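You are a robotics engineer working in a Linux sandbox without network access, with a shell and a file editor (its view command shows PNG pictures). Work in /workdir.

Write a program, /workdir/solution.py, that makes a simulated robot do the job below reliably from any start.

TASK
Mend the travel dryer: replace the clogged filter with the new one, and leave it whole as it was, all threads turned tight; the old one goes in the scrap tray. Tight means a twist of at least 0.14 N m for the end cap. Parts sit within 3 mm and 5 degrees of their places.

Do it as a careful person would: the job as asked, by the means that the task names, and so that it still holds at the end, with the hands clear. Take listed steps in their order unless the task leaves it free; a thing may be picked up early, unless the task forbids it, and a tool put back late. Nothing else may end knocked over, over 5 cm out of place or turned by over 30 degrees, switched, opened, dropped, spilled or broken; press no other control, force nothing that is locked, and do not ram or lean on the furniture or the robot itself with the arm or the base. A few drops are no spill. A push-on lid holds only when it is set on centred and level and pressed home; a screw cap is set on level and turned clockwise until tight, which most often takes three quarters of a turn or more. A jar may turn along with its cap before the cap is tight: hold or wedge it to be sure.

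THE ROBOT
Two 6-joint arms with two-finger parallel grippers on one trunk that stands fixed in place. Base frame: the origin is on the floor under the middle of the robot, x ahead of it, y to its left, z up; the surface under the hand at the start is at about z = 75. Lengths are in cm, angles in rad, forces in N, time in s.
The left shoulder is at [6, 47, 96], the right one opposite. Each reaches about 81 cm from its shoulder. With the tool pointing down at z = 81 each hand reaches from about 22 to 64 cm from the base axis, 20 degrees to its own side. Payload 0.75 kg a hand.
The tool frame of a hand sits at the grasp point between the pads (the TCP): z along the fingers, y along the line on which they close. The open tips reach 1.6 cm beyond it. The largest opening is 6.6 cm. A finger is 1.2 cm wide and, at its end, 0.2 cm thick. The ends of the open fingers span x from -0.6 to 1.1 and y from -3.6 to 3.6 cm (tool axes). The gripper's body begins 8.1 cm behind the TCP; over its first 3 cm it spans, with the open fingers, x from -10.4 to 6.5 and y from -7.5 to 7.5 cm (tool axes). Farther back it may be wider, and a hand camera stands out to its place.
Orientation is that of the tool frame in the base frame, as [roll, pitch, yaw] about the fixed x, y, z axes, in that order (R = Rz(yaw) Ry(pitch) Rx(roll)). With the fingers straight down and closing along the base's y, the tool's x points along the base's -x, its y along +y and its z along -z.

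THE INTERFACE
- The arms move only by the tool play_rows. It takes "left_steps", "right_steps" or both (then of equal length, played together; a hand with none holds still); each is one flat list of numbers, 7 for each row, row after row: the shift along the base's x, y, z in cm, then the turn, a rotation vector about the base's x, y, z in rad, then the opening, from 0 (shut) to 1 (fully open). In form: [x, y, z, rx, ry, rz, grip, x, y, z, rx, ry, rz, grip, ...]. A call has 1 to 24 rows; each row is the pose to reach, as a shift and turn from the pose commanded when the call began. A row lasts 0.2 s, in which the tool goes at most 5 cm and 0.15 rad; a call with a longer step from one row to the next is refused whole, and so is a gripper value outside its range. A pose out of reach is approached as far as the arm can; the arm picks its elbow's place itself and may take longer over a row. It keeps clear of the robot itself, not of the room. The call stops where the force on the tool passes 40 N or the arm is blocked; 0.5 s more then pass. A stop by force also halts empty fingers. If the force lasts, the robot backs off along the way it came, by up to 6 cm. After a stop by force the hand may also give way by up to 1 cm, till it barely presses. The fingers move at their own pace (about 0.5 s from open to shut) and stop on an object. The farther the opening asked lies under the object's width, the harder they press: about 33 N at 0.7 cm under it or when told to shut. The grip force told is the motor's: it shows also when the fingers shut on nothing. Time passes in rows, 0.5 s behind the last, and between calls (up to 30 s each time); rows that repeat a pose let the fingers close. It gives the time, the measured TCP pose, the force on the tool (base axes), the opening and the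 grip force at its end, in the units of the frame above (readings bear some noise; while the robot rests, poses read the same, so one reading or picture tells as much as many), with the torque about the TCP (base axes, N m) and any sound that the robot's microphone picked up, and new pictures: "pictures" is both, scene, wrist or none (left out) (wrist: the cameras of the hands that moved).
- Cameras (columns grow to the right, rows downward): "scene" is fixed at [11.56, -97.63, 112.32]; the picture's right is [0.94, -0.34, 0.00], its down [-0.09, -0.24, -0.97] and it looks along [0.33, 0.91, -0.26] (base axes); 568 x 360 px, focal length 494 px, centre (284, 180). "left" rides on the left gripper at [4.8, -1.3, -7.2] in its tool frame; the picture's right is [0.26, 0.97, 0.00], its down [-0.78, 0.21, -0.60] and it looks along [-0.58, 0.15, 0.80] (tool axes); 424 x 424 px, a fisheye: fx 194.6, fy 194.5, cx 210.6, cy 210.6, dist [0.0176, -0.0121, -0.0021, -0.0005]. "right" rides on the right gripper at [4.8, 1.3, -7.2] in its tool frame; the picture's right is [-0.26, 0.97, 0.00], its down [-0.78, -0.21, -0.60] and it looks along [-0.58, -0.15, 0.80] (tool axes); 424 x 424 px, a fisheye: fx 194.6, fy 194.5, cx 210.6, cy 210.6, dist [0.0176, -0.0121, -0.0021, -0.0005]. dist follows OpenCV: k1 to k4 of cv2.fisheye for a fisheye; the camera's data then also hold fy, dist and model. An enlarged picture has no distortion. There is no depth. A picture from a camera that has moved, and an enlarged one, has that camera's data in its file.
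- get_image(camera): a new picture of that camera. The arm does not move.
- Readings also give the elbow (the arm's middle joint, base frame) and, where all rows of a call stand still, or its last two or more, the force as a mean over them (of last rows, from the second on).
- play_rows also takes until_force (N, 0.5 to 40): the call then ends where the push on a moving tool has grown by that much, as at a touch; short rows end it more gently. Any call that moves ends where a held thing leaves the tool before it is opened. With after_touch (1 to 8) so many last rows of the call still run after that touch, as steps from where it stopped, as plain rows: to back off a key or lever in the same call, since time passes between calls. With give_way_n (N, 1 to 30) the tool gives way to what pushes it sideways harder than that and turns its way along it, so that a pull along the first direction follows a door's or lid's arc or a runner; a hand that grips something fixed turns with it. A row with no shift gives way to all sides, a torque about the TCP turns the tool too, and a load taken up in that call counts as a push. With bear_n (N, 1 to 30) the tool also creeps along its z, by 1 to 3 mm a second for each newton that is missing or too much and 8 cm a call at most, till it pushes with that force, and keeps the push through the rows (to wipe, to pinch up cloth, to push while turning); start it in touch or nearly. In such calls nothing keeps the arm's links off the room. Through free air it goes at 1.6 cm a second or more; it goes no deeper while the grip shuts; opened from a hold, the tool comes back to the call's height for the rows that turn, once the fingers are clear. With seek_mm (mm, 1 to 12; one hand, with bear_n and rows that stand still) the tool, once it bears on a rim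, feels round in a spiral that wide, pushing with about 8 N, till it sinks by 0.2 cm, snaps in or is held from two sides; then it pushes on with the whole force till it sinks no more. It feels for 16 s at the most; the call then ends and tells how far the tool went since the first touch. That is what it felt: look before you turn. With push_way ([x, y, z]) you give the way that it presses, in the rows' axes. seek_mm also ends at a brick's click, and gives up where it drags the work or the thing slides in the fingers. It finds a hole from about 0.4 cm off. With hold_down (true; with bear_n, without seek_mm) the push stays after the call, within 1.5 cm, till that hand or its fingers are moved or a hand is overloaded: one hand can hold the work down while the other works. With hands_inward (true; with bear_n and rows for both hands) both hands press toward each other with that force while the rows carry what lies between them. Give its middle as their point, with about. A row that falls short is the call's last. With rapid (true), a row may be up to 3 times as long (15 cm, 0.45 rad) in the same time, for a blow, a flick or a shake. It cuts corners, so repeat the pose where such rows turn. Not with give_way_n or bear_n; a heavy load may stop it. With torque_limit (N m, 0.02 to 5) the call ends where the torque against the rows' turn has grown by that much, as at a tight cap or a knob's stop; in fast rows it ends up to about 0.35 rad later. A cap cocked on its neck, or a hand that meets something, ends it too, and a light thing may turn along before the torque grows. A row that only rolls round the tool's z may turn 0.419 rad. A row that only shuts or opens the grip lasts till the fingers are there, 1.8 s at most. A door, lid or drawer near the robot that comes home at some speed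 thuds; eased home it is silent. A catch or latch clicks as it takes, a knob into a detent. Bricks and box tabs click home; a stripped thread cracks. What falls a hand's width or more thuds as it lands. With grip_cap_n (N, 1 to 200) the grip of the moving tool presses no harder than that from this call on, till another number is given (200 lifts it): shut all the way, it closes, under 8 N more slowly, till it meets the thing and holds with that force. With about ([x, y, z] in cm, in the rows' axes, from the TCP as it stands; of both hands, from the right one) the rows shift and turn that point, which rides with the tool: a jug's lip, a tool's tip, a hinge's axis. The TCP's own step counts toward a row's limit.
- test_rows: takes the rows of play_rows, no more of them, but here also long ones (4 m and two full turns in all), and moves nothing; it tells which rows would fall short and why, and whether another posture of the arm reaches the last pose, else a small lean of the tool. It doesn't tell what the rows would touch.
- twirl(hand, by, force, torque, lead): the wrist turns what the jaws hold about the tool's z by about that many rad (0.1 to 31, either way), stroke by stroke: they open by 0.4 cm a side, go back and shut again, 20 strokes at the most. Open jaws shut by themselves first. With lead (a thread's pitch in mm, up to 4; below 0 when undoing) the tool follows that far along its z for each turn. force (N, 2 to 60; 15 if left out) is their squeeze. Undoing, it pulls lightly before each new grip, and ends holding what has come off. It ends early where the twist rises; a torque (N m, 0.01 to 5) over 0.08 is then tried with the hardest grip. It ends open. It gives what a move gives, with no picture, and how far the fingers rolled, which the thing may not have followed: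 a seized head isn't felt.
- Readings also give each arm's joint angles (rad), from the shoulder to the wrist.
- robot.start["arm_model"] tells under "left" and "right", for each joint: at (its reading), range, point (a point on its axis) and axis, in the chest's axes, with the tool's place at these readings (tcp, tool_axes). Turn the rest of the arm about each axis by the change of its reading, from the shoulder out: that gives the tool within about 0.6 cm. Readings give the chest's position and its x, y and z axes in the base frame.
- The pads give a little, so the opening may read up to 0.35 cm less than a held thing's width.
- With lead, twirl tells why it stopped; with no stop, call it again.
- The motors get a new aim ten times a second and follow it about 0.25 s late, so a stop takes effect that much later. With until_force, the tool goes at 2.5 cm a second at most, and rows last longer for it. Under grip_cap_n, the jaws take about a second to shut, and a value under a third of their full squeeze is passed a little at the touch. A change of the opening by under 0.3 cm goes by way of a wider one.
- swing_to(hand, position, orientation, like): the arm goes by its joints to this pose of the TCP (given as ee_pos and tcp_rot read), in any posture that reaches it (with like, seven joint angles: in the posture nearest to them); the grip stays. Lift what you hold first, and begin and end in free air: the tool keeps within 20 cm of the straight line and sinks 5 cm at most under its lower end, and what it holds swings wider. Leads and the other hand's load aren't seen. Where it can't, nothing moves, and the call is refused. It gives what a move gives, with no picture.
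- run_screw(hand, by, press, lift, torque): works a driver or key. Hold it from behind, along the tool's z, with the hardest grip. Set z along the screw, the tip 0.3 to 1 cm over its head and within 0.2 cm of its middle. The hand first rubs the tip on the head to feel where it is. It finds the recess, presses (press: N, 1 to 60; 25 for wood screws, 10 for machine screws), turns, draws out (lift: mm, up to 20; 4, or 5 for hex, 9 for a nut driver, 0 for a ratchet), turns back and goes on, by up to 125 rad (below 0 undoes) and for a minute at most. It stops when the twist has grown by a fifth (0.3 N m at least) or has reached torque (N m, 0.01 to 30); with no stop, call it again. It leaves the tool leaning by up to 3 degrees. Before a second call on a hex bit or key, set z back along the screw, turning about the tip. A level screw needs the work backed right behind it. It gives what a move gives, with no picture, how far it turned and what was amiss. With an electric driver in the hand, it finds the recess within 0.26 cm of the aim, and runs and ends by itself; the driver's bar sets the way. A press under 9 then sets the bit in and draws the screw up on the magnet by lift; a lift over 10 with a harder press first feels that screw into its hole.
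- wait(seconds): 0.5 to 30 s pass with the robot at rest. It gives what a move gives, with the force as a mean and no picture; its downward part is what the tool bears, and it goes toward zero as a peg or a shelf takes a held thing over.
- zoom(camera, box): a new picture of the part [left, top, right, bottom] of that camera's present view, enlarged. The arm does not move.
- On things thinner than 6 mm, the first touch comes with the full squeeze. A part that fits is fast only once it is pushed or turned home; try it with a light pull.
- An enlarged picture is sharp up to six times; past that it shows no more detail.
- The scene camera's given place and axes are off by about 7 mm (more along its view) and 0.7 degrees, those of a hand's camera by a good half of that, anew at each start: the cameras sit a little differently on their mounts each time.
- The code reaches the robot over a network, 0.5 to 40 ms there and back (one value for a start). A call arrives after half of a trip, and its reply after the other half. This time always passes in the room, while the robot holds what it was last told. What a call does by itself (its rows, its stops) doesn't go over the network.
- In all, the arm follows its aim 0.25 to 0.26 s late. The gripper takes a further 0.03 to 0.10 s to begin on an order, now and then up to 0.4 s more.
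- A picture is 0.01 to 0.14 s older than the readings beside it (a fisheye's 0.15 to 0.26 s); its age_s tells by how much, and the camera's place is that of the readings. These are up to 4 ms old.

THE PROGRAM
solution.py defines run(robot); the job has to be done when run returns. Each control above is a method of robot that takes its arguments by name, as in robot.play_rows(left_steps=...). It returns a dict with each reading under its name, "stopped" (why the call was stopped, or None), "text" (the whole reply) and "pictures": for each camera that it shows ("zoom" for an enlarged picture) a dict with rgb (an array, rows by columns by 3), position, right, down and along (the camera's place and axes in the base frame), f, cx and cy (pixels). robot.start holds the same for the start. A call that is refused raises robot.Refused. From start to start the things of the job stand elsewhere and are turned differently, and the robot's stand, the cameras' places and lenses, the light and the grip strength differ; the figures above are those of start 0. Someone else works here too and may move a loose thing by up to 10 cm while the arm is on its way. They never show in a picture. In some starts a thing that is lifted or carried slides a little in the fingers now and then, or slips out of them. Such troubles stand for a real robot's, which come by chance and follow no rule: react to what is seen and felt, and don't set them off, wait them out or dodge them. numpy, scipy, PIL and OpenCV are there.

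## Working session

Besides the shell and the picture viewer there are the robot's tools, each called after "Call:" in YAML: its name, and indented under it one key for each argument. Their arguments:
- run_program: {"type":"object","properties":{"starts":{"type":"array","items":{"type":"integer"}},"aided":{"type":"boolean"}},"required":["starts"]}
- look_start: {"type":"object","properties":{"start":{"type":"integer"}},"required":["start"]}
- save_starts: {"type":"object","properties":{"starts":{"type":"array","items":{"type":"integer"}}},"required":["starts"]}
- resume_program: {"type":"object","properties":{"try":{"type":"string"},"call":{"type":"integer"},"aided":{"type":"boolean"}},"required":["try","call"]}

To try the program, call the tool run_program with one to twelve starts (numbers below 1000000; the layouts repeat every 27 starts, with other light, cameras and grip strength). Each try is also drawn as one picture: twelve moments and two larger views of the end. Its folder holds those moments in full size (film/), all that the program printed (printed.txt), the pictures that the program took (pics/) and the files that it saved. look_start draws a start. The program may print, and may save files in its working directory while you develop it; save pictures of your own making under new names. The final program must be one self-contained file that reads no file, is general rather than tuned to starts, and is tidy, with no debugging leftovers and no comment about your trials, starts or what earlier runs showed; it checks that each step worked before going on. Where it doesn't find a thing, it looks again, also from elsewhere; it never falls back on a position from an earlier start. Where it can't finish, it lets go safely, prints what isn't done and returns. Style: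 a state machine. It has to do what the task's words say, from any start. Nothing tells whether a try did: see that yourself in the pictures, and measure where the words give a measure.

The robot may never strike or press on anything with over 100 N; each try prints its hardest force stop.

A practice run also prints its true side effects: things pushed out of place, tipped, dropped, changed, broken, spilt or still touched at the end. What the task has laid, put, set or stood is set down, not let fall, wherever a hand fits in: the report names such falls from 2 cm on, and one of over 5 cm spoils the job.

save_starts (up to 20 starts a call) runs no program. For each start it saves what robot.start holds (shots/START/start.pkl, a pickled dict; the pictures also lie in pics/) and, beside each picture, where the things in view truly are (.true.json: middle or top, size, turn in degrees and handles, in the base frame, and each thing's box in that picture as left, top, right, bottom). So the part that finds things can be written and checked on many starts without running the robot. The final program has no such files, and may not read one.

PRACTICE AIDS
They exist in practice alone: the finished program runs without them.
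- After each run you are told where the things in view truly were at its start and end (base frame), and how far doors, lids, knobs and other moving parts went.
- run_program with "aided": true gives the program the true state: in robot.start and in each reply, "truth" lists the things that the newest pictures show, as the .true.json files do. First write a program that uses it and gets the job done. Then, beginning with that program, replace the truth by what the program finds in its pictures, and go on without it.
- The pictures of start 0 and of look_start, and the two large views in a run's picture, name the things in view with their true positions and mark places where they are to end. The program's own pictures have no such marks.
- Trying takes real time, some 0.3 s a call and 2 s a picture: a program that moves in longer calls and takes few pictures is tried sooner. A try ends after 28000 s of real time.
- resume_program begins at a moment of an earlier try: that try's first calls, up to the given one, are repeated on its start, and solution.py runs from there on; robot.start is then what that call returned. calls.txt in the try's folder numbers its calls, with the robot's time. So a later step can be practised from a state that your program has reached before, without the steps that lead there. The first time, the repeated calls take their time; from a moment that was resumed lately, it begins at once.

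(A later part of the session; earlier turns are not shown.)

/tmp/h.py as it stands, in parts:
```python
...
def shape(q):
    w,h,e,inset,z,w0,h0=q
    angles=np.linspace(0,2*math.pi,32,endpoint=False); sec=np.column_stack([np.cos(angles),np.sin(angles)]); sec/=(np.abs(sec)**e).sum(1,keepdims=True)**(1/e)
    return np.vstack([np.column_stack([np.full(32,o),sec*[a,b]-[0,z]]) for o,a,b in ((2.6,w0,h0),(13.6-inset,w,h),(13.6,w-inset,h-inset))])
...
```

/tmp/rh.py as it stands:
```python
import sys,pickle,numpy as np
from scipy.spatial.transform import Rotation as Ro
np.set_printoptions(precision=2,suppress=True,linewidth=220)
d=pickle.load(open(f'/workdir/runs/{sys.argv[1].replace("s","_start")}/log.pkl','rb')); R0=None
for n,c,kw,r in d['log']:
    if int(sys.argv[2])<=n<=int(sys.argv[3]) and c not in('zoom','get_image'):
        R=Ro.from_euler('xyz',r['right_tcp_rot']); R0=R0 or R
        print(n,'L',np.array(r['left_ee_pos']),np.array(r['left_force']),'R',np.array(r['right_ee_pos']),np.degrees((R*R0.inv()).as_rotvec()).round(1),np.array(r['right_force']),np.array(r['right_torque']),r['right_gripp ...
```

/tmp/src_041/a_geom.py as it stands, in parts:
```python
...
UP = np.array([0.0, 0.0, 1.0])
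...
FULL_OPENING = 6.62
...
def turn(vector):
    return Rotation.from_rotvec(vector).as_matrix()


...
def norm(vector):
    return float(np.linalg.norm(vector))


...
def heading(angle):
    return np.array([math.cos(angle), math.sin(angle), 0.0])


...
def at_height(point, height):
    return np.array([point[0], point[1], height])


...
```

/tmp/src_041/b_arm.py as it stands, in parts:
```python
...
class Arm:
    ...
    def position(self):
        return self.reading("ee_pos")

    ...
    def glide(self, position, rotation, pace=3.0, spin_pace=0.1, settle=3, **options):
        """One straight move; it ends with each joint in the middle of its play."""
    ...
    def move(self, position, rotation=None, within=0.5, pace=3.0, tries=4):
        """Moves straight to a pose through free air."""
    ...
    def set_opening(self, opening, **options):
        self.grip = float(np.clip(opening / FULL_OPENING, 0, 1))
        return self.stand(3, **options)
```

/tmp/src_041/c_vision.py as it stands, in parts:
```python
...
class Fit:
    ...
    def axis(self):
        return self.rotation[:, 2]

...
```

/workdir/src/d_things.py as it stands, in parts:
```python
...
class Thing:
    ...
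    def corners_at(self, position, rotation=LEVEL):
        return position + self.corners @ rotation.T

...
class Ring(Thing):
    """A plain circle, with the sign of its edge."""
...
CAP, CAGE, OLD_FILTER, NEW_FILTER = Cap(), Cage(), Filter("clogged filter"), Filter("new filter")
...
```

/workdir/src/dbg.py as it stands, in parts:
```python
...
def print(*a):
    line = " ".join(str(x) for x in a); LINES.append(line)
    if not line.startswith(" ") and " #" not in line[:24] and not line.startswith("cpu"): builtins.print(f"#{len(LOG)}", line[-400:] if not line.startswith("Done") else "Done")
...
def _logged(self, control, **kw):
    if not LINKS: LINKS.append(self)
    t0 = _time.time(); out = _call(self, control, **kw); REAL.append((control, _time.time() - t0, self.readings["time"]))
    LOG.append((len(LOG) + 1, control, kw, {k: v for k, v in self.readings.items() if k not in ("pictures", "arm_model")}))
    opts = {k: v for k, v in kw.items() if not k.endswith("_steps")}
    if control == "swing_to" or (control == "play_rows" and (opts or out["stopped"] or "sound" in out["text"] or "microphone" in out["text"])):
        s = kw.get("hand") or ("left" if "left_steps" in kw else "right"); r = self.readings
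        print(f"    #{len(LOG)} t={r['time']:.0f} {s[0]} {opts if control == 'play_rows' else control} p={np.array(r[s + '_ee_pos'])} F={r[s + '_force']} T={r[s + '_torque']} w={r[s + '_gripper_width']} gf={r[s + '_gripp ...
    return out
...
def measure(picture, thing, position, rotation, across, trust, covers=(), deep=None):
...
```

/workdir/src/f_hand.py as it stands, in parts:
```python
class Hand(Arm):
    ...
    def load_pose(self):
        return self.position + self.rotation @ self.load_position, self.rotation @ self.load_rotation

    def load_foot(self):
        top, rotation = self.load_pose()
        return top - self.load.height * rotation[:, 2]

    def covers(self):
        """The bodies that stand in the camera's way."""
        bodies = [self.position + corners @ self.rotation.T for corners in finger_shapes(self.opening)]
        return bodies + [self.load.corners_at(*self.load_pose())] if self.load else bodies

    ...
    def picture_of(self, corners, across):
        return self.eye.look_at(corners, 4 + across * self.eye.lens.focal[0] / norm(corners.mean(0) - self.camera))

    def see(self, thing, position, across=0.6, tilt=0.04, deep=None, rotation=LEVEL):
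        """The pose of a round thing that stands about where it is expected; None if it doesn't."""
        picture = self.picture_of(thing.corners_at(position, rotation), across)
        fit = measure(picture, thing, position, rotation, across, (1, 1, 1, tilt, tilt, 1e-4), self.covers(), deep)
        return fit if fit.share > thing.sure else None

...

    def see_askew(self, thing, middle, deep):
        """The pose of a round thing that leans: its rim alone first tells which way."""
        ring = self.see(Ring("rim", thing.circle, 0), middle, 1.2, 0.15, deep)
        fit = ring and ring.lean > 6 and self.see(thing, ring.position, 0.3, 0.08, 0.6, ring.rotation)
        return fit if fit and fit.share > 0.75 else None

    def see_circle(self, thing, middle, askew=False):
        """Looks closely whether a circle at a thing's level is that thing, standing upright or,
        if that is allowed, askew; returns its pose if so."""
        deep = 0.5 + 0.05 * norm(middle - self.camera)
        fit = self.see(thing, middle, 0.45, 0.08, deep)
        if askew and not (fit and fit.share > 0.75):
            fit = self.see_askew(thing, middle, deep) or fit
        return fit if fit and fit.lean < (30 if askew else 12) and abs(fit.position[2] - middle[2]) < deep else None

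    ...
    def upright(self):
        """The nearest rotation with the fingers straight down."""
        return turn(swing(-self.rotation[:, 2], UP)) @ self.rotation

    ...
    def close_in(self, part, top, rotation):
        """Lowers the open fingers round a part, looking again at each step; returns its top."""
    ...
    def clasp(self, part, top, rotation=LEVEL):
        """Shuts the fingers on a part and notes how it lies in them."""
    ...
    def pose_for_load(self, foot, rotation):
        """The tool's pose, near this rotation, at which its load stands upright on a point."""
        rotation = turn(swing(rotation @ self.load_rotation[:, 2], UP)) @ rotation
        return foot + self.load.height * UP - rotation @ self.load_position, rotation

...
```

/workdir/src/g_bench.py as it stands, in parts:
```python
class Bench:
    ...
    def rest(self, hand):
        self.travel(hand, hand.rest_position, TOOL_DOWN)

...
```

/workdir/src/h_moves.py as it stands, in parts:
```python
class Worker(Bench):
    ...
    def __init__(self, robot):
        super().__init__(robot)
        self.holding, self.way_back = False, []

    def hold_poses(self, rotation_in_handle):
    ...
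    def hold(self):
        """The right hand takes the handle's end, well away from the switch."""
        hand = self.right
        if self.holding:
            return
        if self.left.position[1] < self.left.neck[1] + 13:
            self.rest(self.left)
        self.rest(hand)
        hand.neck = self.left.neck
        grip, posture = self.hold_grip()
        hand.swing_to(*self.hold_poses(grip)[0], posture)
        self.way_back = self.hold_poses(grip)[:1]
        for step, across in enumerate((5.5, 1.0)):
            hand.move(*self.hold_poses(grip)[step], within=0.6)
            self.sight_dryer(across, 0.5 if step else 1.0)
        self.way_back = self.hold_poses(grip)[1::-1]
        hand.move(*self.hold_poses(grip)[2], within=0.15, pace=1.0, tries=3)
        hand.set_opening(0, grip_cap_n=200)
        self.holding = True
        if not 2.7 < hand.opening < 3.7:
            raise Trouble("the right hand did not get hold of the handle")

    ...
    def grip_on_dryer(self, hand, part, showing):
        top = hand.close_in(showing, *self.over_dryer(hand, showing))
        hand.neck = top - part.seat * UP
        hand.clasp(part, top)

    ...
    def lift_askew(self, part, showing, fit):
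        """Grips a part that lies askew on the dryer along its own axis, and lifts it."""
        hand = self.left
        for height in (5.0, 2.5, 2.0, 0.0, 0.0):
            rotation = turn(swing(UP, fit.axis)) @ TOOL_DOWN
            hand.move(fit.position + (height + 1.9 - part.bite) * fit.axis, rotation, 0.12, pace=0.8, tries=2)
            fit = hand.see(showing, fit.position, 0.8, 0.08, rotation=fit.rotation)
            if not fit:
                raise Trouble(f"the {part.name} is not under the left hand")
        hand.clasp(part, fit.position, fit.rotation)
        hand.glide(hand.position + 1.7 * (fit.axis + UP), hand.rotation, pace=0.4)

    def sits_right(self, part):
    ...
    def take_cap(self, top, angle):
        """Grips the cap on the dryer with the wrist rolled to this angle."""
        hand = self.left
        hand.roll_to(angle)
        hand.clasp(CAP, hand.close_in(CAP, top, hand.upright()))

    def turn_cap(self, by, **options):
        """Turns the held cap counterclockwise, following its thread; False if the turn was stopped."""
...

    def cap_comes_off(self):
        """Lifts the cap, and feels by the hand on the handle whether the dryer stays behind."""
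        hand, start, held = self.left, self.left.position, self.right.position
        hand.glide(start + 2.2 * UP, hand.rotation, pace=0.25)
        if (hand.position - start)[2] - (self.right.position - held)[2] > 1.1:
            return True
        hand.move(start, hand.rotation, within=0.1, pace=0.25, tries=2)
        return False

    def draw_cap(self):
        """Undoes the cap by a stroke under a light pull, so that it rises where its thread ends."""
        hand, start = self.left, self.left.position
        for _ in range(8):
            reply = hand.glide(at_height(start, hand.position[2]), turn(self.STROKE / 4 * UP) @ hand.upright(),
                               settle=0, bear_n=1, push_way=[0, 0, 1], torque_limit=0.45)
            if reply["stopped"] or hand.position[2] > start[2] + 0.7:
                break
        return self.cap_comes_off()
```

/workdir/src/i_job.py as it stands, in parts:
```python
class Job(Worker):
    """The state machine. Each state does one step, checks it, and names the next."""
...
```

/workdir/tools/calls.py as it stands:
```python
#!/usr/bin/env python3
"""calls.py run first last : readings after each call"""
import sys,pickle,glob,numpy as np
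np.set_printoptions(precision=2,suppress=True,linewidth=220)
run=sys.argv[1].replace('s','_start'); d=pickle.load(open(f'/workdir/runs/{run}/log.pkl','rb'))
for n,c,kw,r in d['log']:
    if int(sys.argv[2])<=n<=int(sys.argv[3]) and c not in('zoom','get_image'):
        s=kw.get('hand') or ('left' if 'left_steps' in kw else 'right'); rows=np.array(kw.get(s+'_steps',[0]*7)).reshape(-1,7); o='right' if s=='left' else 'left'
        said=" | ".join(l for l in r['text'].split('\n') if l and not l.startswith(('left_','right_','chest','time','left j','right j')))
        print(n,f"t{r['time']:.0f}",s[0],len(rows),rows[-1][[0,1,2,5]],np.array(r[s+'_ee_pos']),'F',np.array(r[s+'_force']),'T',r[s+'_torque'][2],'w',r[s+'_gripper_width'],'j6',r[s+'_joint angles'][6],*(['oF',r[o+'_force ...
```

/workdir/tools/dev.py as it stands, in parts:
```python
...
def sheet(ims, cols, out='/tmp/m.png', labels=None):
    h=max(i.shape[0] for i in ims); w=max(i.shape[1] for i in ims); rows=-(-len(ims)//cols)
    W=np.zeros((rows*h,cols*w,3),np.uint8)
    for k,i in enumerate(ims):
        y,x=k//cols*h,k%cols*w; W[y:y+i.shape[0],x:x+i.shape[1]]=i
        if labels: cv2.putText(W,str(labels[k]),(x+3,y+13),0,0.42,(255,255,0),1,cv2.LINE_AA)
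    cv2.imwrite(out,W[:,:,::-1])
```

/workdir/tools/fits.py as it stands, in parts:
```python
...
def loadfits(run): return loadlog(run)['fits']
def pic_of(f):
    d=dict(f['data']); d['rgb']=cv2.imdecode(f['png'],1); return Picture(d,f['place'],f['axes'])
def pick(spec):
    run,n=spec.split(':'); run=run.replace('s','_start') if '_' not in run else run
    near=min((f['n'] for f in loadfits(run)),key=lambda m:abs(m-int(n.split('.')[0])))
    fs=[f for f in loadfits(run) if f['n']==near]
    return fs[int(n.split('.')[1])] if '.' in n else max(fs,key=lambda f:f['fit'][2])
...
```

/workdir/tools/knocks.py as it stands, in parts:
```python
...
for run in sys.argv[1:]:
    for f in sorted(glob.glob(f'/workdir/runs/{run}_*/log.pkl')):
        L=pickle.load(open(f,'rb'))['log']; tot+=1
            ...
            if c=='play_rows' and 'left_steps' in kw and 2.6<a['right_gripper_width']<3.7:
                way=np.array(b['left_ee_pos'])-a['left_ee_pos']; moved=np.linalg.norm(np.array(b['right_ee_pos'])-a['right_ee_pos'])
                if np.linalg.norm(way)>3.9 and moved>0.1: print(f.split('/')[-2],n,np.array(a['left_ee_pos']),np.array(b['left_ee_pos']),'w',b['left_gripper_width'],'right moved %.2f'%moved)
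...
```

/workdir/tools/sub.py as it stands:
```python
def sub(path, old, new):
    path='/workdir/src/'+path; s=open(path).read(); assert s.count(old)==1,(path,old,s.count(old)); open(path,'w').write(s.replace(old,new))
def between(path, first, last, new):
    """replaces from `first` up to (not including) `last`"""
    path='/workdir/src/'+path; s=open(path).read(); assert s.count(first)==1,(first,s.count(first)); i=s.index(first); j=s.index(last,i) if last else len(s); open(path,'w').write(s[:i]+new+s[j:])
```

```bash
cd /workdir && python3 tools/fits.py 4 400 048s11:69 048s11:78 048s11:93 048s11:112 048s11:83 048s11:137 048s11:156 048s11:330 -r; python3 /tmp/rh.py 048s11 66 91; python3 tools/calls.py 048s11 70 80; grep -A1 "^take_cap" runs/048_start11/debug.txt | cut -c1-130; grep "bear_n': 1" runs/048_start11/debug.txt | cut -c1-220
```

```text
66 L [25.17  6.24 97.61] [ 0.5 -0.1 -0.6] R [29.56 -6.34 88.38] [0. 0. 0.] [ 0.3  1.3 -1.2] [ 0.03  0.01 -0.03] 2.99
68 L [25.18  5.96 94.19] [ 1.2 -4.5  1.3] R [29.56 -6.34 88.37] [0.  0.  0.1] [0.2 0.6 0.8] [ 0.06 -0.02 -0.07] 2.99
70 L [25.12  6.09 93.96] [-2.8  5.5 -1. ] R [29.56 -6.35 88.37] [ 0.  0. -0.] [-0.6  0.2  0.6] [ 0.11 -0.03 -0.05] 2.99
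72 L [25.12  6.1  93.97] [-1.7  5.   0.7] R [29.56 -6.35 88.36] [0.  0.  0.1] [-0.3  0.9  0.7] [-0.04 -0.04 -0.05] 2.99
73 L [24.83  5.96 94.09] [-2.6  5.4 -3.7] R [29.43 -6.25 88.44] [ 0.1 -0.1  0.4] [-1.2  2.3 -0.6] [ 0.04 -0.19 -0.11] 2.99
74 L [24.85  6.   94.44] [-2.4 -0.5 -2.4] R [29.35 -6.18 88.47] [0.2 0.1 0.3] [-0.1  1.1 -0.7] [ 0.24  0.07 -0.02] 2.99
75 L [25.15  6.24 94.8 ] [-2.3  2.6 -3.3] R [29.36 -6.19 88.46] [0.2 0.1 0.4] [ 0.   1.  -1.4] [ 0.14  0.06 -0.03] 2.97
76 L [25.59  6.18 97.11] [-1.4  1.  -2.4] R [29.37 -6.21 88.45] [0.2 0.1 0.3] [ 0.2  1.1 -0.2] [ 0.23 -0.07 -0.08] 2.97
77 L [25.64  6.11 98.57] [ 0.1 -3.2 -0.9] R [29.37 -6.21 88.44] [0.1 0.1 0.3] [-0.2  0.6 -0.3] [ 0.21 -0.02 -0.07] 2.97
79 L [25.89  6.48 98.97] [-3.8  8.6 -2.8] R [29.37 -6.22 88.44] [0.1 0.1 0.4] [-0.2  1.1  0.2] [ 0.21 -0.04 -0.07] 2.97
80 L [ 43.73  24.54 101.81] [-7.4  3.7 -3.7] R [29.37 -6.23 88.43] [0.1 0.  0.3] [-0.3  0.3  0.1] [ 0.17 -0.04 -0.06] 2.97
82 L [29.39 23.94 82.32] [ 3.6 -1.7 -1.2] R [29.37 -6.23 88.43] [0.1 0.  0.4] [0.1 0.6 0.1] [ 0.13  0.   -0.04] 2.97
84 L [28.75 23.88 79.04] [-0.9  1.1 -0.6] R [29.37 -6.23 88.43] [0.1 0.  0.4] [0.1 0.6 0.2] [ 0.16 -0.06 -0.05] 2.97
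85 L [28.93 23.6  77.72] [ 0.4 -0.1  2.8] R [29.37 -6.24 88.42] [0.1 0.  0.4] [ 0.4  0.2 -0.2] [ 0.15 -0.05 -0.03] 2.97
86 L [28.96 23.55 77.7 ] [-0.3 -0.1  2.7] R [29.37 -6.24 88.42] [0.1 0.  0.4] [0.1 0.  0.3] [ 0.15 -0.06 -0.06] 2.97
87 L [28.77 23.86 80.72] [ 1.4 -0.2 -2.3] R [29.37 -6.24 88.42] [0.1 0.  0.3] [0.  0.9 0. ] [ 0.13 -0.05 -0.03] 2.97
88 L [ 28.87  23.58 100.87] [-1.9  1.7 -2.6] R [29.38 -6.25 88.42] [0.1 0.  0.4] [0.6 0.4 0. ] [ 0.14 -0.06 -0.02] 2.97
89 L [ 24.36   6.03 100.9 ] [-3.7  6.7 -2.5] R [29.38 -6.25 88.41] [0.1 0.  0.4] [0.  1.  0.5] [ 0.11 -0.04 -0.01] 2.97
90 L [24.84  5.62 99.32] [ 2.2 -5.4  2.8] R [29.38 -6.25 88.41] [0.1 0.  0.4] [-0.1  0.1  0.3] [ 0.12 -0.02 -0.01] 2.97
70 t134 l 5 [ 0.05 -0.01 -0.23  0.01] [25.12  6.09 93.96] F [-2.8  5.5 -1. ] T -0.1 w 6.58 j6 -2.854 
72 t136 l 3 [0. 0. 0. 0.] [25.12  6.1  93.97] F [-1.7  5.   0.7] T -0.12 w 5.72 j6 -2.85 
73 t139 l 9 [0.   0.   0.   0.71] [24.83  5.96 94.09] F [-2.6  5.4 -3.7] T -0.13 w 5.72 j6 -2.128 
74 t141 l 9 [0.29 0.14 0.   0.71] [24.85  6.   94.44] F [-2.4 -0.5 -2.4] T -0.11 w 5.72 j6 -1.421 
75 t143 l 9 [0.27 0.1  0.   0.71] [25.15  6.24 94.8 ] F [-2.3  2.6 -3.3] T -0.09 w 5.72 j6 -0.709 
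76 t146 l 13 [0.  0.  2.2 0. ] [25.59  6.18 97.11] F [-1.4  1.  -2.4] T 0.07 w 5.72 j6 -0.707 
77 t148 l 8 [0.   0.   1.34 0.  ] [25.64  6.11 98.57] F [ 0.1 -3.2 -0.9] T 0.03 w 5.72 j6 -0.707 
79 t150 l 5 [0.   0.   0.   1.61] [25.89  6.48 98.97] F [-3.8  8.6 -2.8] T -0.07 w 5.72 j6 0.901 
80 t153 l 11 [18.11 18.36  3.03  0.24] [ 43.73  24.54 101.81] F [-7.4  3.7 -3.7] T 0.08 w 5.72 j6 0.555 
take_cap #30 t=55
  #33 see end cap: [25.2   5.99 94.06] d=[-0.28  0.15  0.02] tilt=[ 0.  -0.2] share=0.86 
--
take_cap #48 t=90
  #51 see end cap: [25.07  6.06 94.33] d=[-0.03 -0.02 -0.04] tilt=[-0.   0.2] share=0.82 
--
take_cap #64 t=124
  #67 see end cap: [25.19  6.08 94.59] d=[-0.07  0.11  0.01] tilt=[ 0.1 -0.2] share=0.90 
    #73 t=139 l {'bear_n': 1, 'push_way': [0, 0, 1], 'torque_limit': 0.45} p=[24.83  5.96 94.09] F=[-2.6, 5.4, -3.7] T=[-0.5, 0.23, -0.13] w=5.72 gf=26.1 j6=-2.128 
    #74 t=141 l {'bear_n': 1, 'push_way': [0, 0, 1], 'torque_limit': 0.45} p=[24.85  6.   94.44] F=[-2.4, -0.5, -2.4] T=[-0.02, 0.1, -0.11] w=5.72 gf=25.8 j6=-1.421 
    #75 t=143 l {'bear_n': 1, 'push_way': [0, 0, 1], 'torque_limit': 0.45} p=[25.15  6.24 94.8 ] F=[-2.3, 2.6, -3.3] T=[-0.02, 0.05, -0.09] w=5.72 gf=26.0 j6=-0.709 Traceback (most recent call last):
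  File "/workdir/tools/fits.py", line 21, in <module>
    f=pick(spec); p=pic_of(f); th=THINGS[f['thing']]; pos,rot,sh=f['fit']
                                  ~~~~~~^^^^^^^^^^^^
KeyError: 'rim'
```

View /tmp/m.png

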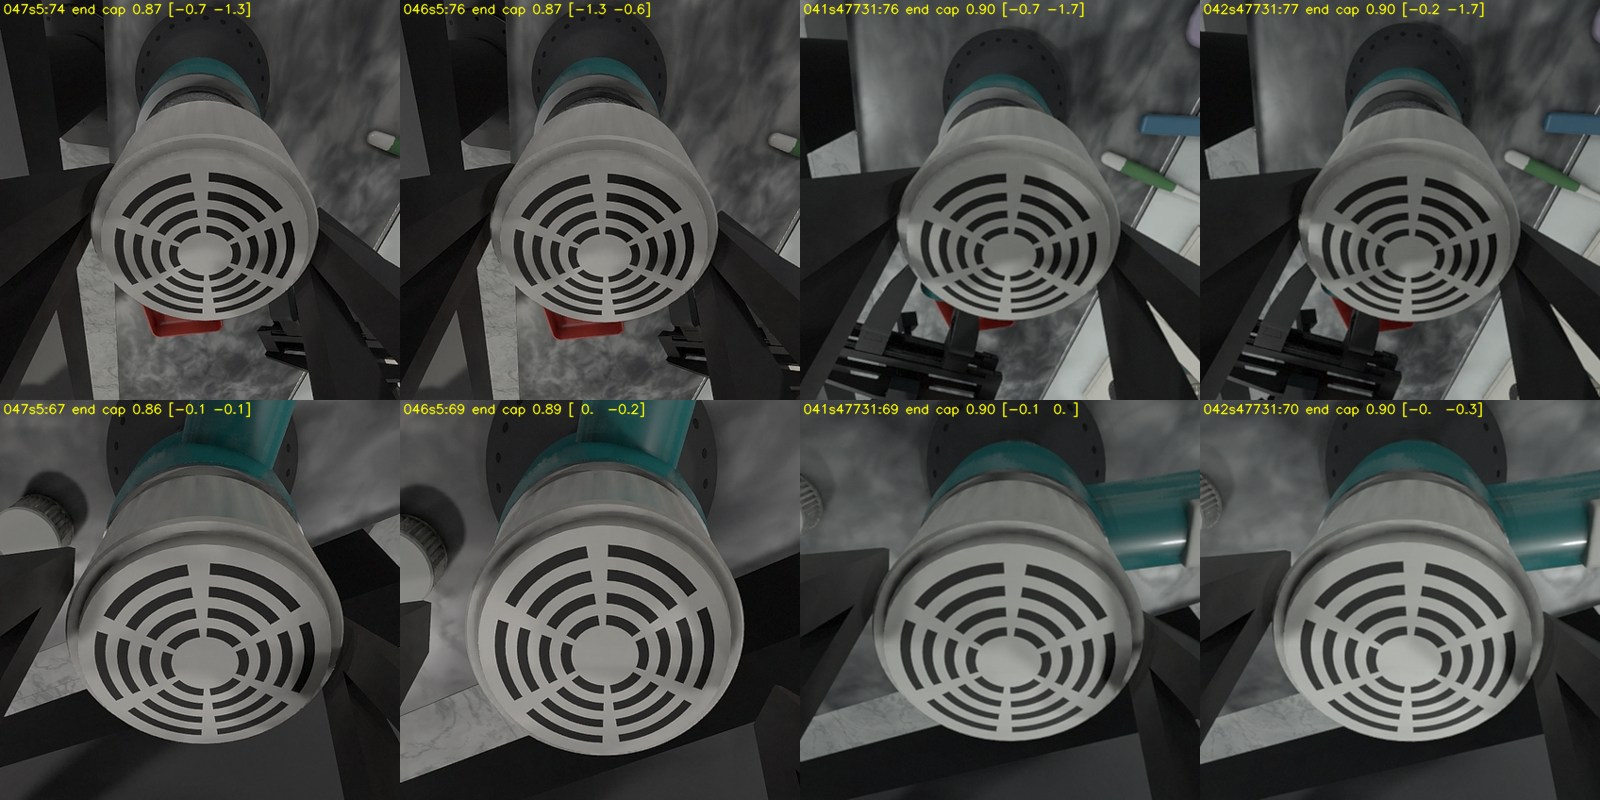

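```bash
cd /workdir && sed -i "s/^_L={}/THINGS['rim']=Ring('rim',2.35,0)\n_L={}/" tools/fits.py && python3 tools/fits.py 4 400 048s11:69 048s11:78 048s11:93 048s11:112 048s11:129 048s11:137 048s11:156 048s11:330 -r
```

```text
(no output)
```

View /tmp/m.png

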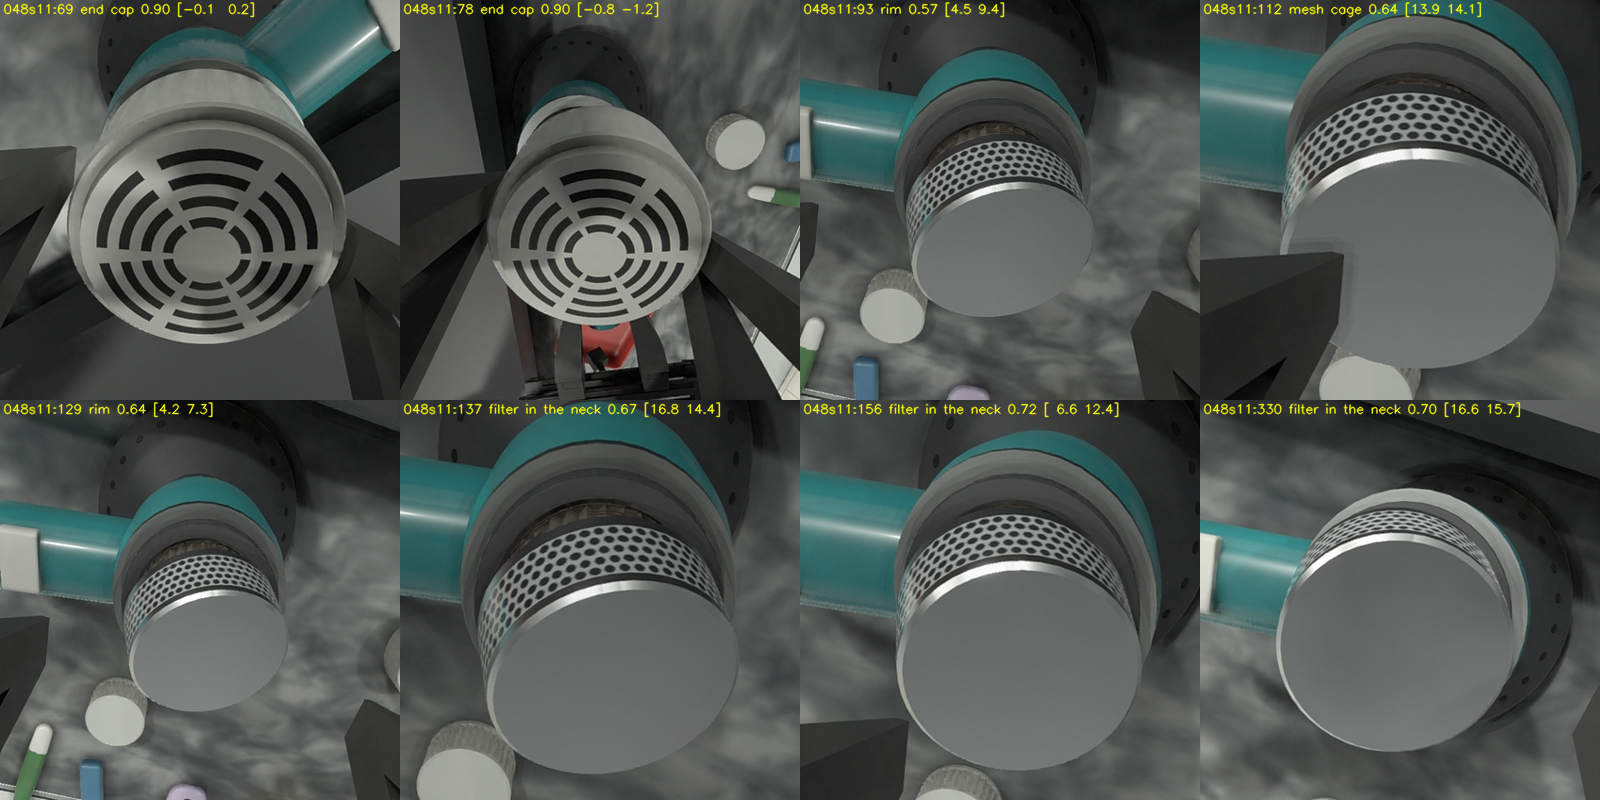

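```bash
cd /workdir && cat > /tmp/gap.py <<'E'
__name__='x'
exec(open('/workdir/tools/fits.py').read())
import re
ims=[];lab=[]
for run in sys.argv[1:]:
    run=run.replace('s','_start'); txt=open(f'/workdir/runs/{run}/debug.txt').read()
    n=int(re.search(r'lift_off #\d+ .*left mesh cage\n  #(\d+)',txt)[1]); f=pick(f'{run}:{n}'); p=pic_of(f)
    h,w=p.rgb.shape[:2]; im=(255*(p.rgb/255)**0.6).astype(np.uint8)[int(h*.08):int(h*.42),int(w*.25):int(w*.75)]
    ims.append(cv2.resize(im,(520,354),interpolation=cv2.INTER_CUBIC)); lab.append(run)
sheet(ims,3,labels=lab)
E
python3 /tmp/gap.py 048s11 046s11 045s11 041s47731 042s47731 048s5
```

```text
(no output)
```

View /tmp/m.png

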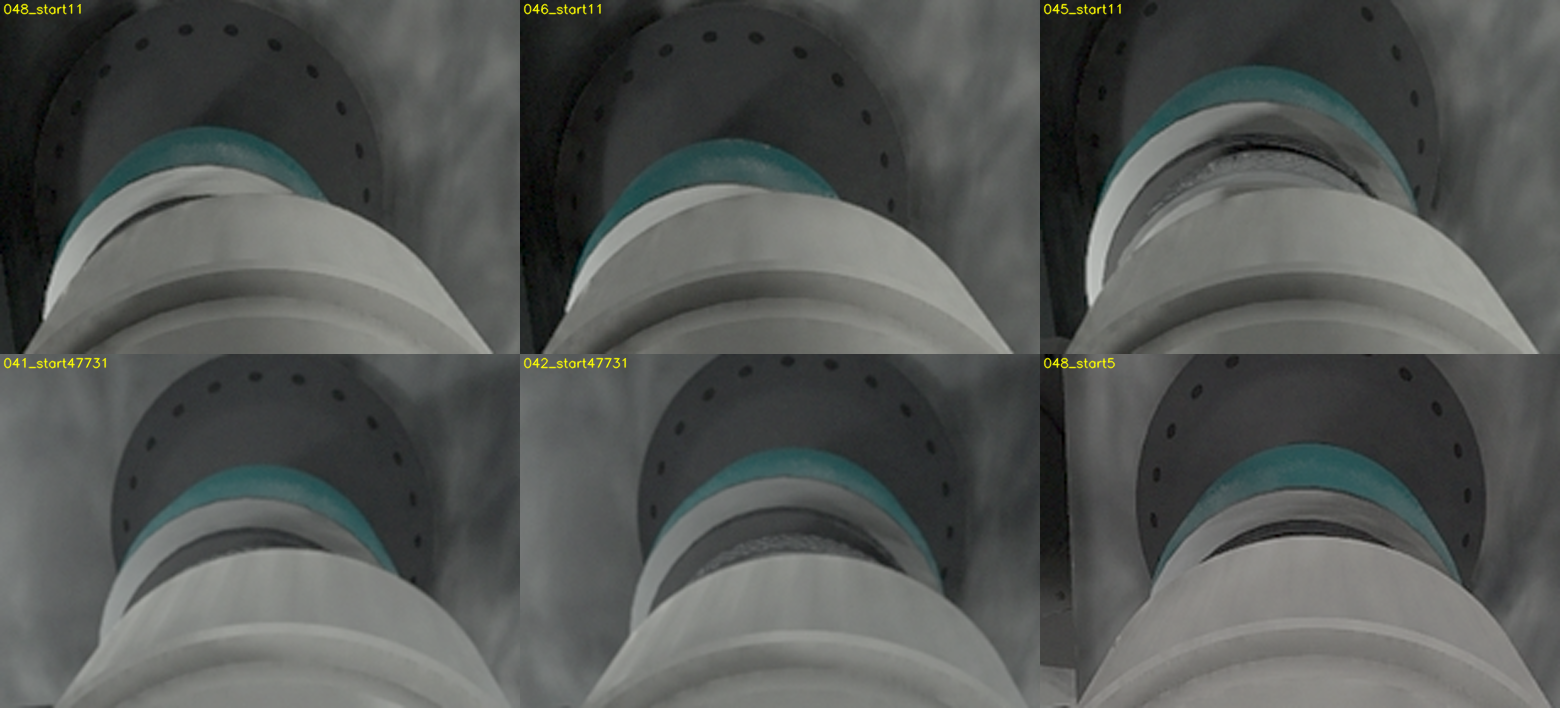

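```bash
cd /workdir && cat > tools/lifts.py <<'E'
#!/usr/bin/env python3
"""lifts.py run... : sideways offset of the cap from the dryer while it is lifted off"""
import sys,glob,pickle,re,numpy as np
np.set_printoptions(precision=2,suppress=True,linewidth=220,sign='+',floatmode='fixed')
rows=[]
for run in sys.argv[1:]:
    for f in sorted(glob.glob(f'/workdir/runs/{run}_*/log.pkl')):
        L=pickle.load(open(f,'rb'))['log']; txt=open(f.replace('log.pkl','debug.txt')).read()
        m=re.search(r'lift_off #(\d+) .*left mesh cage',txt)
        if not m: continue
        n=int(m[1]); k=max(i for i in range(n) if L[i][2].get('grip_cap_n')==32 or L[i][2].get('grip_cap_n')==25); r0=L[k][3]
        end=int(re.search(r'\npark #(\d+)',txt)[1]); out=[]
        for i in range(k+1,end):
            if L[i][1]=='play_rows':
                r=L[i][3]; out.append(np.array(r['left_ee_pos'])-r0['left_ee_pos']-(np.array(r['right_ee_pos'])-r0['right_ee_pos']))
        out=np.array(out); inside=out[(out[:,2]>0.5)&(out[:,2]<3.6)]
        rows.append((np.hypot(*inside[:,:2].T).max(),f.split('/')[-2],np.array(r0['left_ee_pos'][:2]).round(),out[out[:,2]>0.5][:5]))
for a,b,c,d in sorted(rows,key=lambda r:-r[0])[:14]: print('%.2f'%a,b,c,*d)
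print(len(rows),np.percentile([r[0] for r in rows],[10,50,90]))
E
python3 tools/lifts.py 036 040 041 042 043 045 046 047 048
```

```text
0.73 046_start11 [+25.00  +6.00] [+0.17 -0.05 +0.80] [+0.73 +0.07 +2.80] [+0.72 +0.13 +4.47] [+0.88 +0.20 +5.03]
0.66 048_start11 [+25.00  +6.00] [+0.23 -0.02 +0.73] [+0.66 -0.06 +3.05] [+0.71 -0.13 +4.52] [+0.96 +0.25 +4.92]
0.64 043_start47731 [+35.00 +10.00] [+0.34 -0.03 +0.90] [+0.58 -0.27 +3.01] [+0.55 -0.36 +4.24] [+0.65 +0.03 +4.82]
0.61 041_start56828 [+31.00 +16.00] [+0.35 +0.00 +0.68] [+0.60 -0.13 +2.96] [+0.53 +0.11 +4.16] [+0.68 +0.11 +4.46]
0.58 041_start47731 [+35.00 +10.00] [+0.36 +0.05 +0.79] [+0.58 -0.07 +3.05] [+0.57 -0.05 +4.29] [+0.82 +0.23 +4.82]
0.57 041_start473974 [+36.00 +13.00] [+0.37 +0.04 +0.73] [+0.56 -0.10 +2.87] [+0.61 -0.26 +4.31] [+0.65 +0.07 +4.79]
0.56 043_start5 [+31.00 +10.00] [+0.34 -0.08 +0.91] [+0.48 -0.28 +3.34] [+0.43 -0.25 +4.12] [+0.51 -0.02 +4.56]
0.53 041_start42195 [+32.00  +8.00] [+0.38 -0.02 +0.89] [+0.52 -0.11 +2.86] [+0.54 -0.25 +4.41] [+0.70 +0.12 +4.93]
0.50 046_start5 [+31.00 +10.00] [+0.15 -0.04 +0.89] [+0.32 -0.38 +3.46] [+0.26 -0.30 +4.13] [+0.32 -0.15 +4.66]
0.50 041_start564400 [+36.00 +12.00] [+0.27 -0.02 +0.78] [+0.44 -0.23 +2.89] [+0.50 -0.21 +4.21] [+0.62 +0.05 +4.77]
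0.48 042_start564400 [+36.00 +12.00] [+0.36 -0.01 +1.03] [+0.47 -0.10 +3.03] [+0.68 -0.19 +4.43] [+0.78 +0.28 +4.96]
0.48 048_start168786 [+36.00 +14.00] [+0.20 +0.05 +0.95] [+0.42 -0.23 +3.18] [+0.43 -0.28 +4.39] [+0.38 +0.07 +4.99]
0.45 041_start768460 [+30.00 +16.00] [+0.14 +0.07 +0.52] [+0.26 +0.10 +0.83] [+0.43 +0.13 +3.16] [+0.40 +0.15 +4.42] [+0.72 +0.26 +4.74]
0.43 045_start11 [+25.00  +6.00] [+0.27 +0.09 +0.73] [+0.40 -0.17 +3.13] [+0.53 -0.40 +4.54] [+0.53 +0.05 +5.01]
31 [+0.26 +0.38 +0.61]
```

```bash
cd /workdir && cat > /tmp/askew.py <<'E'
__name__='x'
exec(open('/workdir/tools/fits.py').read())
import time
fs=[f for f in loadfits('048_start11') if 90<f['n']<235 and f['thing']=='rim' and abs(f['args'][0][2]-93.5)<1.6 and norm(f['args'][0][:2]-[25.5,6.3])<1.0][:12]+[f for f in loadfits('041_start47731') if f['n'] in (99,100,116,117,127,128,137,138) and f['thing']=='mesh cage']
for f in fs:
    p=pic_of(f); pos,rot,across,trust,covers,deep=f['args']; t=time.time()
    rings=[measure(p,Ring('',2.35,0),pos+0.6*UP,turn(0.3*heading(a)),1.0,(1,1,1,.15,.15,1e-4),covers,deep) for a in np.arange(6)*math.pi/3]
    a=max(rings,key=lambda r:r.merit)
    b=measure(p,CAGE,a.position,a.rotation,0.3,(1,1,1,.08,.08,1e-4),covers,0.6)
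    print(f['n'],pos.round(1),'was %.2f'%f['fit'][2],[round(r.share,2) for r in rings],'%.2f'%a.share,np.degrees(a.axis[:2]).round(0),'cage %.2f'%b.share,b.position.round(1),np.degrees(b.axis[:2]).round(0),'%.1fs'%(time.time()-t))
E
python3 /tmp/askew.py
```

```text
93 [25.5  6.2 93.5] was 0.57 [0.47, 0.42, 0.94, 0.51, 0.49, 0.44] 0.94 [16. 14.] cage 0.87 [25.8  6.5 94.3] [17. 14.] 3.5s
102 [26.   6.5 93.2] was 0.92 [0.43, 0.42, 0.92, 0.54, 0.47, 0.53] 0.92 [16. 14.] cage 0.86 [25.8  6.4 94.4] [17. 15.] 3.3s
111 [25.4  6.3 93.5] was 0.85 [0.63, 0.61, 0.87, 0.84, 0.67, 0.63] 0.87 [16. 15.] cage 0.75 [25.7  6.4 94.3] [17. 15.] 3.0s
119 [25.7  6.7 93.2] was 0.67 [0.62, 0.56, 0.83, 0.87, 0.65, 0.68] 0.87 [17. 15.] cage 0.76 [25.7  6.4 94.2] [17. 15.] 3.2s
129 [24.9  5.9 95. ] was 0.64 [0.49, 0.54, 0.97, 0.6, 0.5, 0.57] 0.97 [16. 14.] cage 0.88 [25.8  6.4 94.2] [17. 14.] 3.5s
132 [26.1  6.7 95. ] was 0.60 [0.46, 0.44, 0.9, 0.46, 0.44, 0.43] 0.90 [16. 14.] cage 0.89 [25.8  6.5 94.2] [17. 14.] 3.4s
136 [25.   5.9 94.7] was 0.96 [0.39, 0.56, 0.93, 0.61, 0.56, 0.53] 0.93 [16. 14.] cage 0.87 [25.8  6.5 94.2] [17. 14.] 3.4s
141 [26.1  6.3 94.7] was 0.82 [0.46, 0.38, 0.94, 0.57, 0.51, 0.42] 0.94 [17. 14.] cage 0.86 [25.8  6.4 94.2] [17. 14.] 3.5s
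172 [25.5  6.1 93.5] was 0.51 [0.44, 0.49, 0.88, 0.65, 0.44, 0.54] 0.88 [16. 14.] cage 0.89 [25.8  6.4 94.3] [17. 14.] 3.5s
182 [26.2  6.1 93.2] was 0.90 [0.43, 0.44, 0.92, 0.56, 0.43, 0.47] 0.92 [16. 14.] cage 0.87 [25.8  6.4 94.3] [17. 14.] 3.6s
191 [25.3  6.2 93.5] was 0.73 [0.64, 0.55, 0.85, 0.68, 0.65, 0.62] 0.85 [16. 14.] cage 0.78 [25.7  6.4 94.2] [17. 14.] 3.4s
199 [25.7  6.8 93.2] was 0.77 [0.55, 0.62, 0.88, 0.69, 0.71, 0.56] 0.88 [16. 14.] cage 0.82 [25.7  6.3 94.2] [17. 14.] 3.4s
99 [36.   9.7 93.5] was 0.35 [0.56, 0.51, 0.46, 0.39, 0.5, 0.53] 0.56 [ -3. -12.] cage 0.54 [36.6  8.8 94.3] [ -6. -12.] 4.4s
100 [37.   8.7 93.5] was 0.46 [0.88, 0.47, 0.57, 0.83, 0.83, 0.8] 0.88 [  4. -15.] cage 0.88 [36.8  8.8 94.4] [  4. -15.] 2.8s
116 [35.3  9.6 93.5] was 0.33 [0.57, 0.46, 0.58, 0.49, 0.61, 0.6] 0.60 [-6. -3.] cage 0.52 [36.3  9.1 94.3] [-8. -4.] 4.4s
117 [37.2  9.  93.5] was 0.41 [0.93, 0.9, 0.4, 0.39, 0.58, 0.64] 0.90 [  4. -15.] cage 0.85 [36.5  9.  94.4] [  5. -15.] 3.7s
127 [35.9  9.9 93.5] was 0.36 [0.51, 0.45, 0.47, 0.51, 0.55, 0.5] 0.51 [-1. -8.] cage 0.53 [36.7  8.9 94.1] [-1. -4.] 4.6s
128 [36.9  8.9 93.5] was 0.52 [0.81, 0.6, 0.51, 0.48, 0.78, 0.88] 0.88 [  4. -15.] cage 0.87 [36.8  8.8 94.4] [  4. -15.] 2.9s
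137 [35.   9.4 95. ] was 0.36 [0.97, 0.94, 0.53, 0.61, 0.65, 0.68] 0.97 [  4. -15.] cage 0.83 [36.5  9.  94.4] [  5. -15.] 3.1s
138 [36.4  9.  95. ] was 0.52 [0.94, 0.74, 0.44, 0.57, 0.64, 0.71] 0.94 [  4. -15.] cage 0.87 [36.4  9.  94.3] [  5. -15.] 3.5s
```

```bash
cd /workdir && python3 - <<'E'
exec(open('tools/sub.py').read())
between('f_hand.py','    def see_askew(self','    def see_circle(','''    def see_askew(self, thing, middle, deep):
        """The pose of a round thing that leans: its rim alone first tells which way."""
        ring = Ring("rim", thing.circle, 0)
        picture, trust = self.picture_of(ring.corners_at(middle), 1.0), (1, 1, 1, 0.15, 0.15, 1e-4)
        fit = max((measure(picture, ring, middle, turn(0.3 * heading(way)), 1.0, trust, self.covers(), deep)
                   for way in np.radians(np.arange(0, 360, 45))), key=lambda fit: fit.merit)
        fit = fit.share > 0.7 and fit.lean > 6 and self.see(thing, fit.position, 0.3, 0.08, 0.6, fit.rotation)
        return fit if fit and fit.share > 0.75 else None

''')
sub('f_hand.py','self.see_askew(thing, middle, deep) or fit','self.see_askew(thing, middle + 0.6 * UP, deep) or fit')
sub('h_moves.py','''along its own axis, and lifts it."""''','''along its own axis, turns it upright about the
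        highest point of its foot, so that it is not wedged any more, and lifts it."""''')
sub('h_moves.py','''        hand.glide(hand.position + 1.7 * (fit.axis + UP), hand.rotation, pace=0.4)
''','''        foot = hand.load_foot() + part.radius * norm(fit.axis[:2]) * UP
        for rise in (0.4, 3.0):
            hand.glide(*hand.pose_for_load(foot + rise * UP, hand.rotation), pace=0.4, spin_pace=0.04)
''')
between('h_moves.py','    def cap_comes_off(self','    def draw_cap(','''    def cap_comes_off(self):
        """Lifts the cap by steps, each aimed anew at the dryer's axis lest it drag the cage along,
        and feels by the hand on the handle whether the dryer stays behind."""
        hand, start, held = self.left, self.left.position, self.right.position
        for _ in range(4):
            axis = self.right.position + self.cap_from_handle
            hand.glide(at_height(axis, hand.position[2] + 0.55), hand.rotation, pace=0.2)
        if (hand.position - start)[2] - (self.right.position - held)[2] > 1.1:
            return True
        hand.move(start, hand.rotation, within=0.1, pace=0.25, tries=2)
        return False

''')
sub('h_moves.py','''        hand.clasp(CAP, hand.close_in(CAP, top, hand.upright()))
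''','''        hand.clasp(CAP, hand.close_in(CAP, top, hand.upright()))
        self.cap_from_handle = hand.position - self.right.position
''')
sub('h_moves.py','''        self.holding, self.way_back = False, []
''','''        self.holding, self.way_back, self.cap_from_handle = False, [], None
''')
E
cat > src/exp14.py <<'E'


_inspect = Job.inspect
SKEWED = []
def inspect(self):
    if CAP in self.on_table and not SKEWED:
        SKEWED.append(1); hand = self.left
        self.grip_on_dryer(hand, CAGE, CAGE)
        top, rot = hand.load_pose(); way = (abs(self.link.robot.start["left_ee_pos"][0]) * 7777) % 6.283
        side = np.cross(heading(way), UP); pivot = hand.load_foot() + 2.4 * side; p0, R0 = hand.position, hand.rotation
        for angle, push in ((0.2, 0.0), (0.40, 0.15), (0.42, 0.3)):
            tip = turn(angle * heading(way))
            hand.glide(pivot + tip @ (p0 - pivot) + push * side, tip @ R0, pace=0.3, spin_pace=0.03)
        hand.load = None; hand.set_opening(FULL_OPENING)
        hand.glide(hand.position + 4 * tip[:, 2], hand.rotation, pace=0.8)
        print("SKEWED", round(math.degrees(way)))
        self.rest(hand)
    return _inspect(self)
Job.inspect = inspect
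def remove_old_filter(self):
    print("cage is off"); return None
Job.remove_old_filter = remove_old_filter
E
tools/b.sh src/exp14.py && echo ok
```

```text
ok
```

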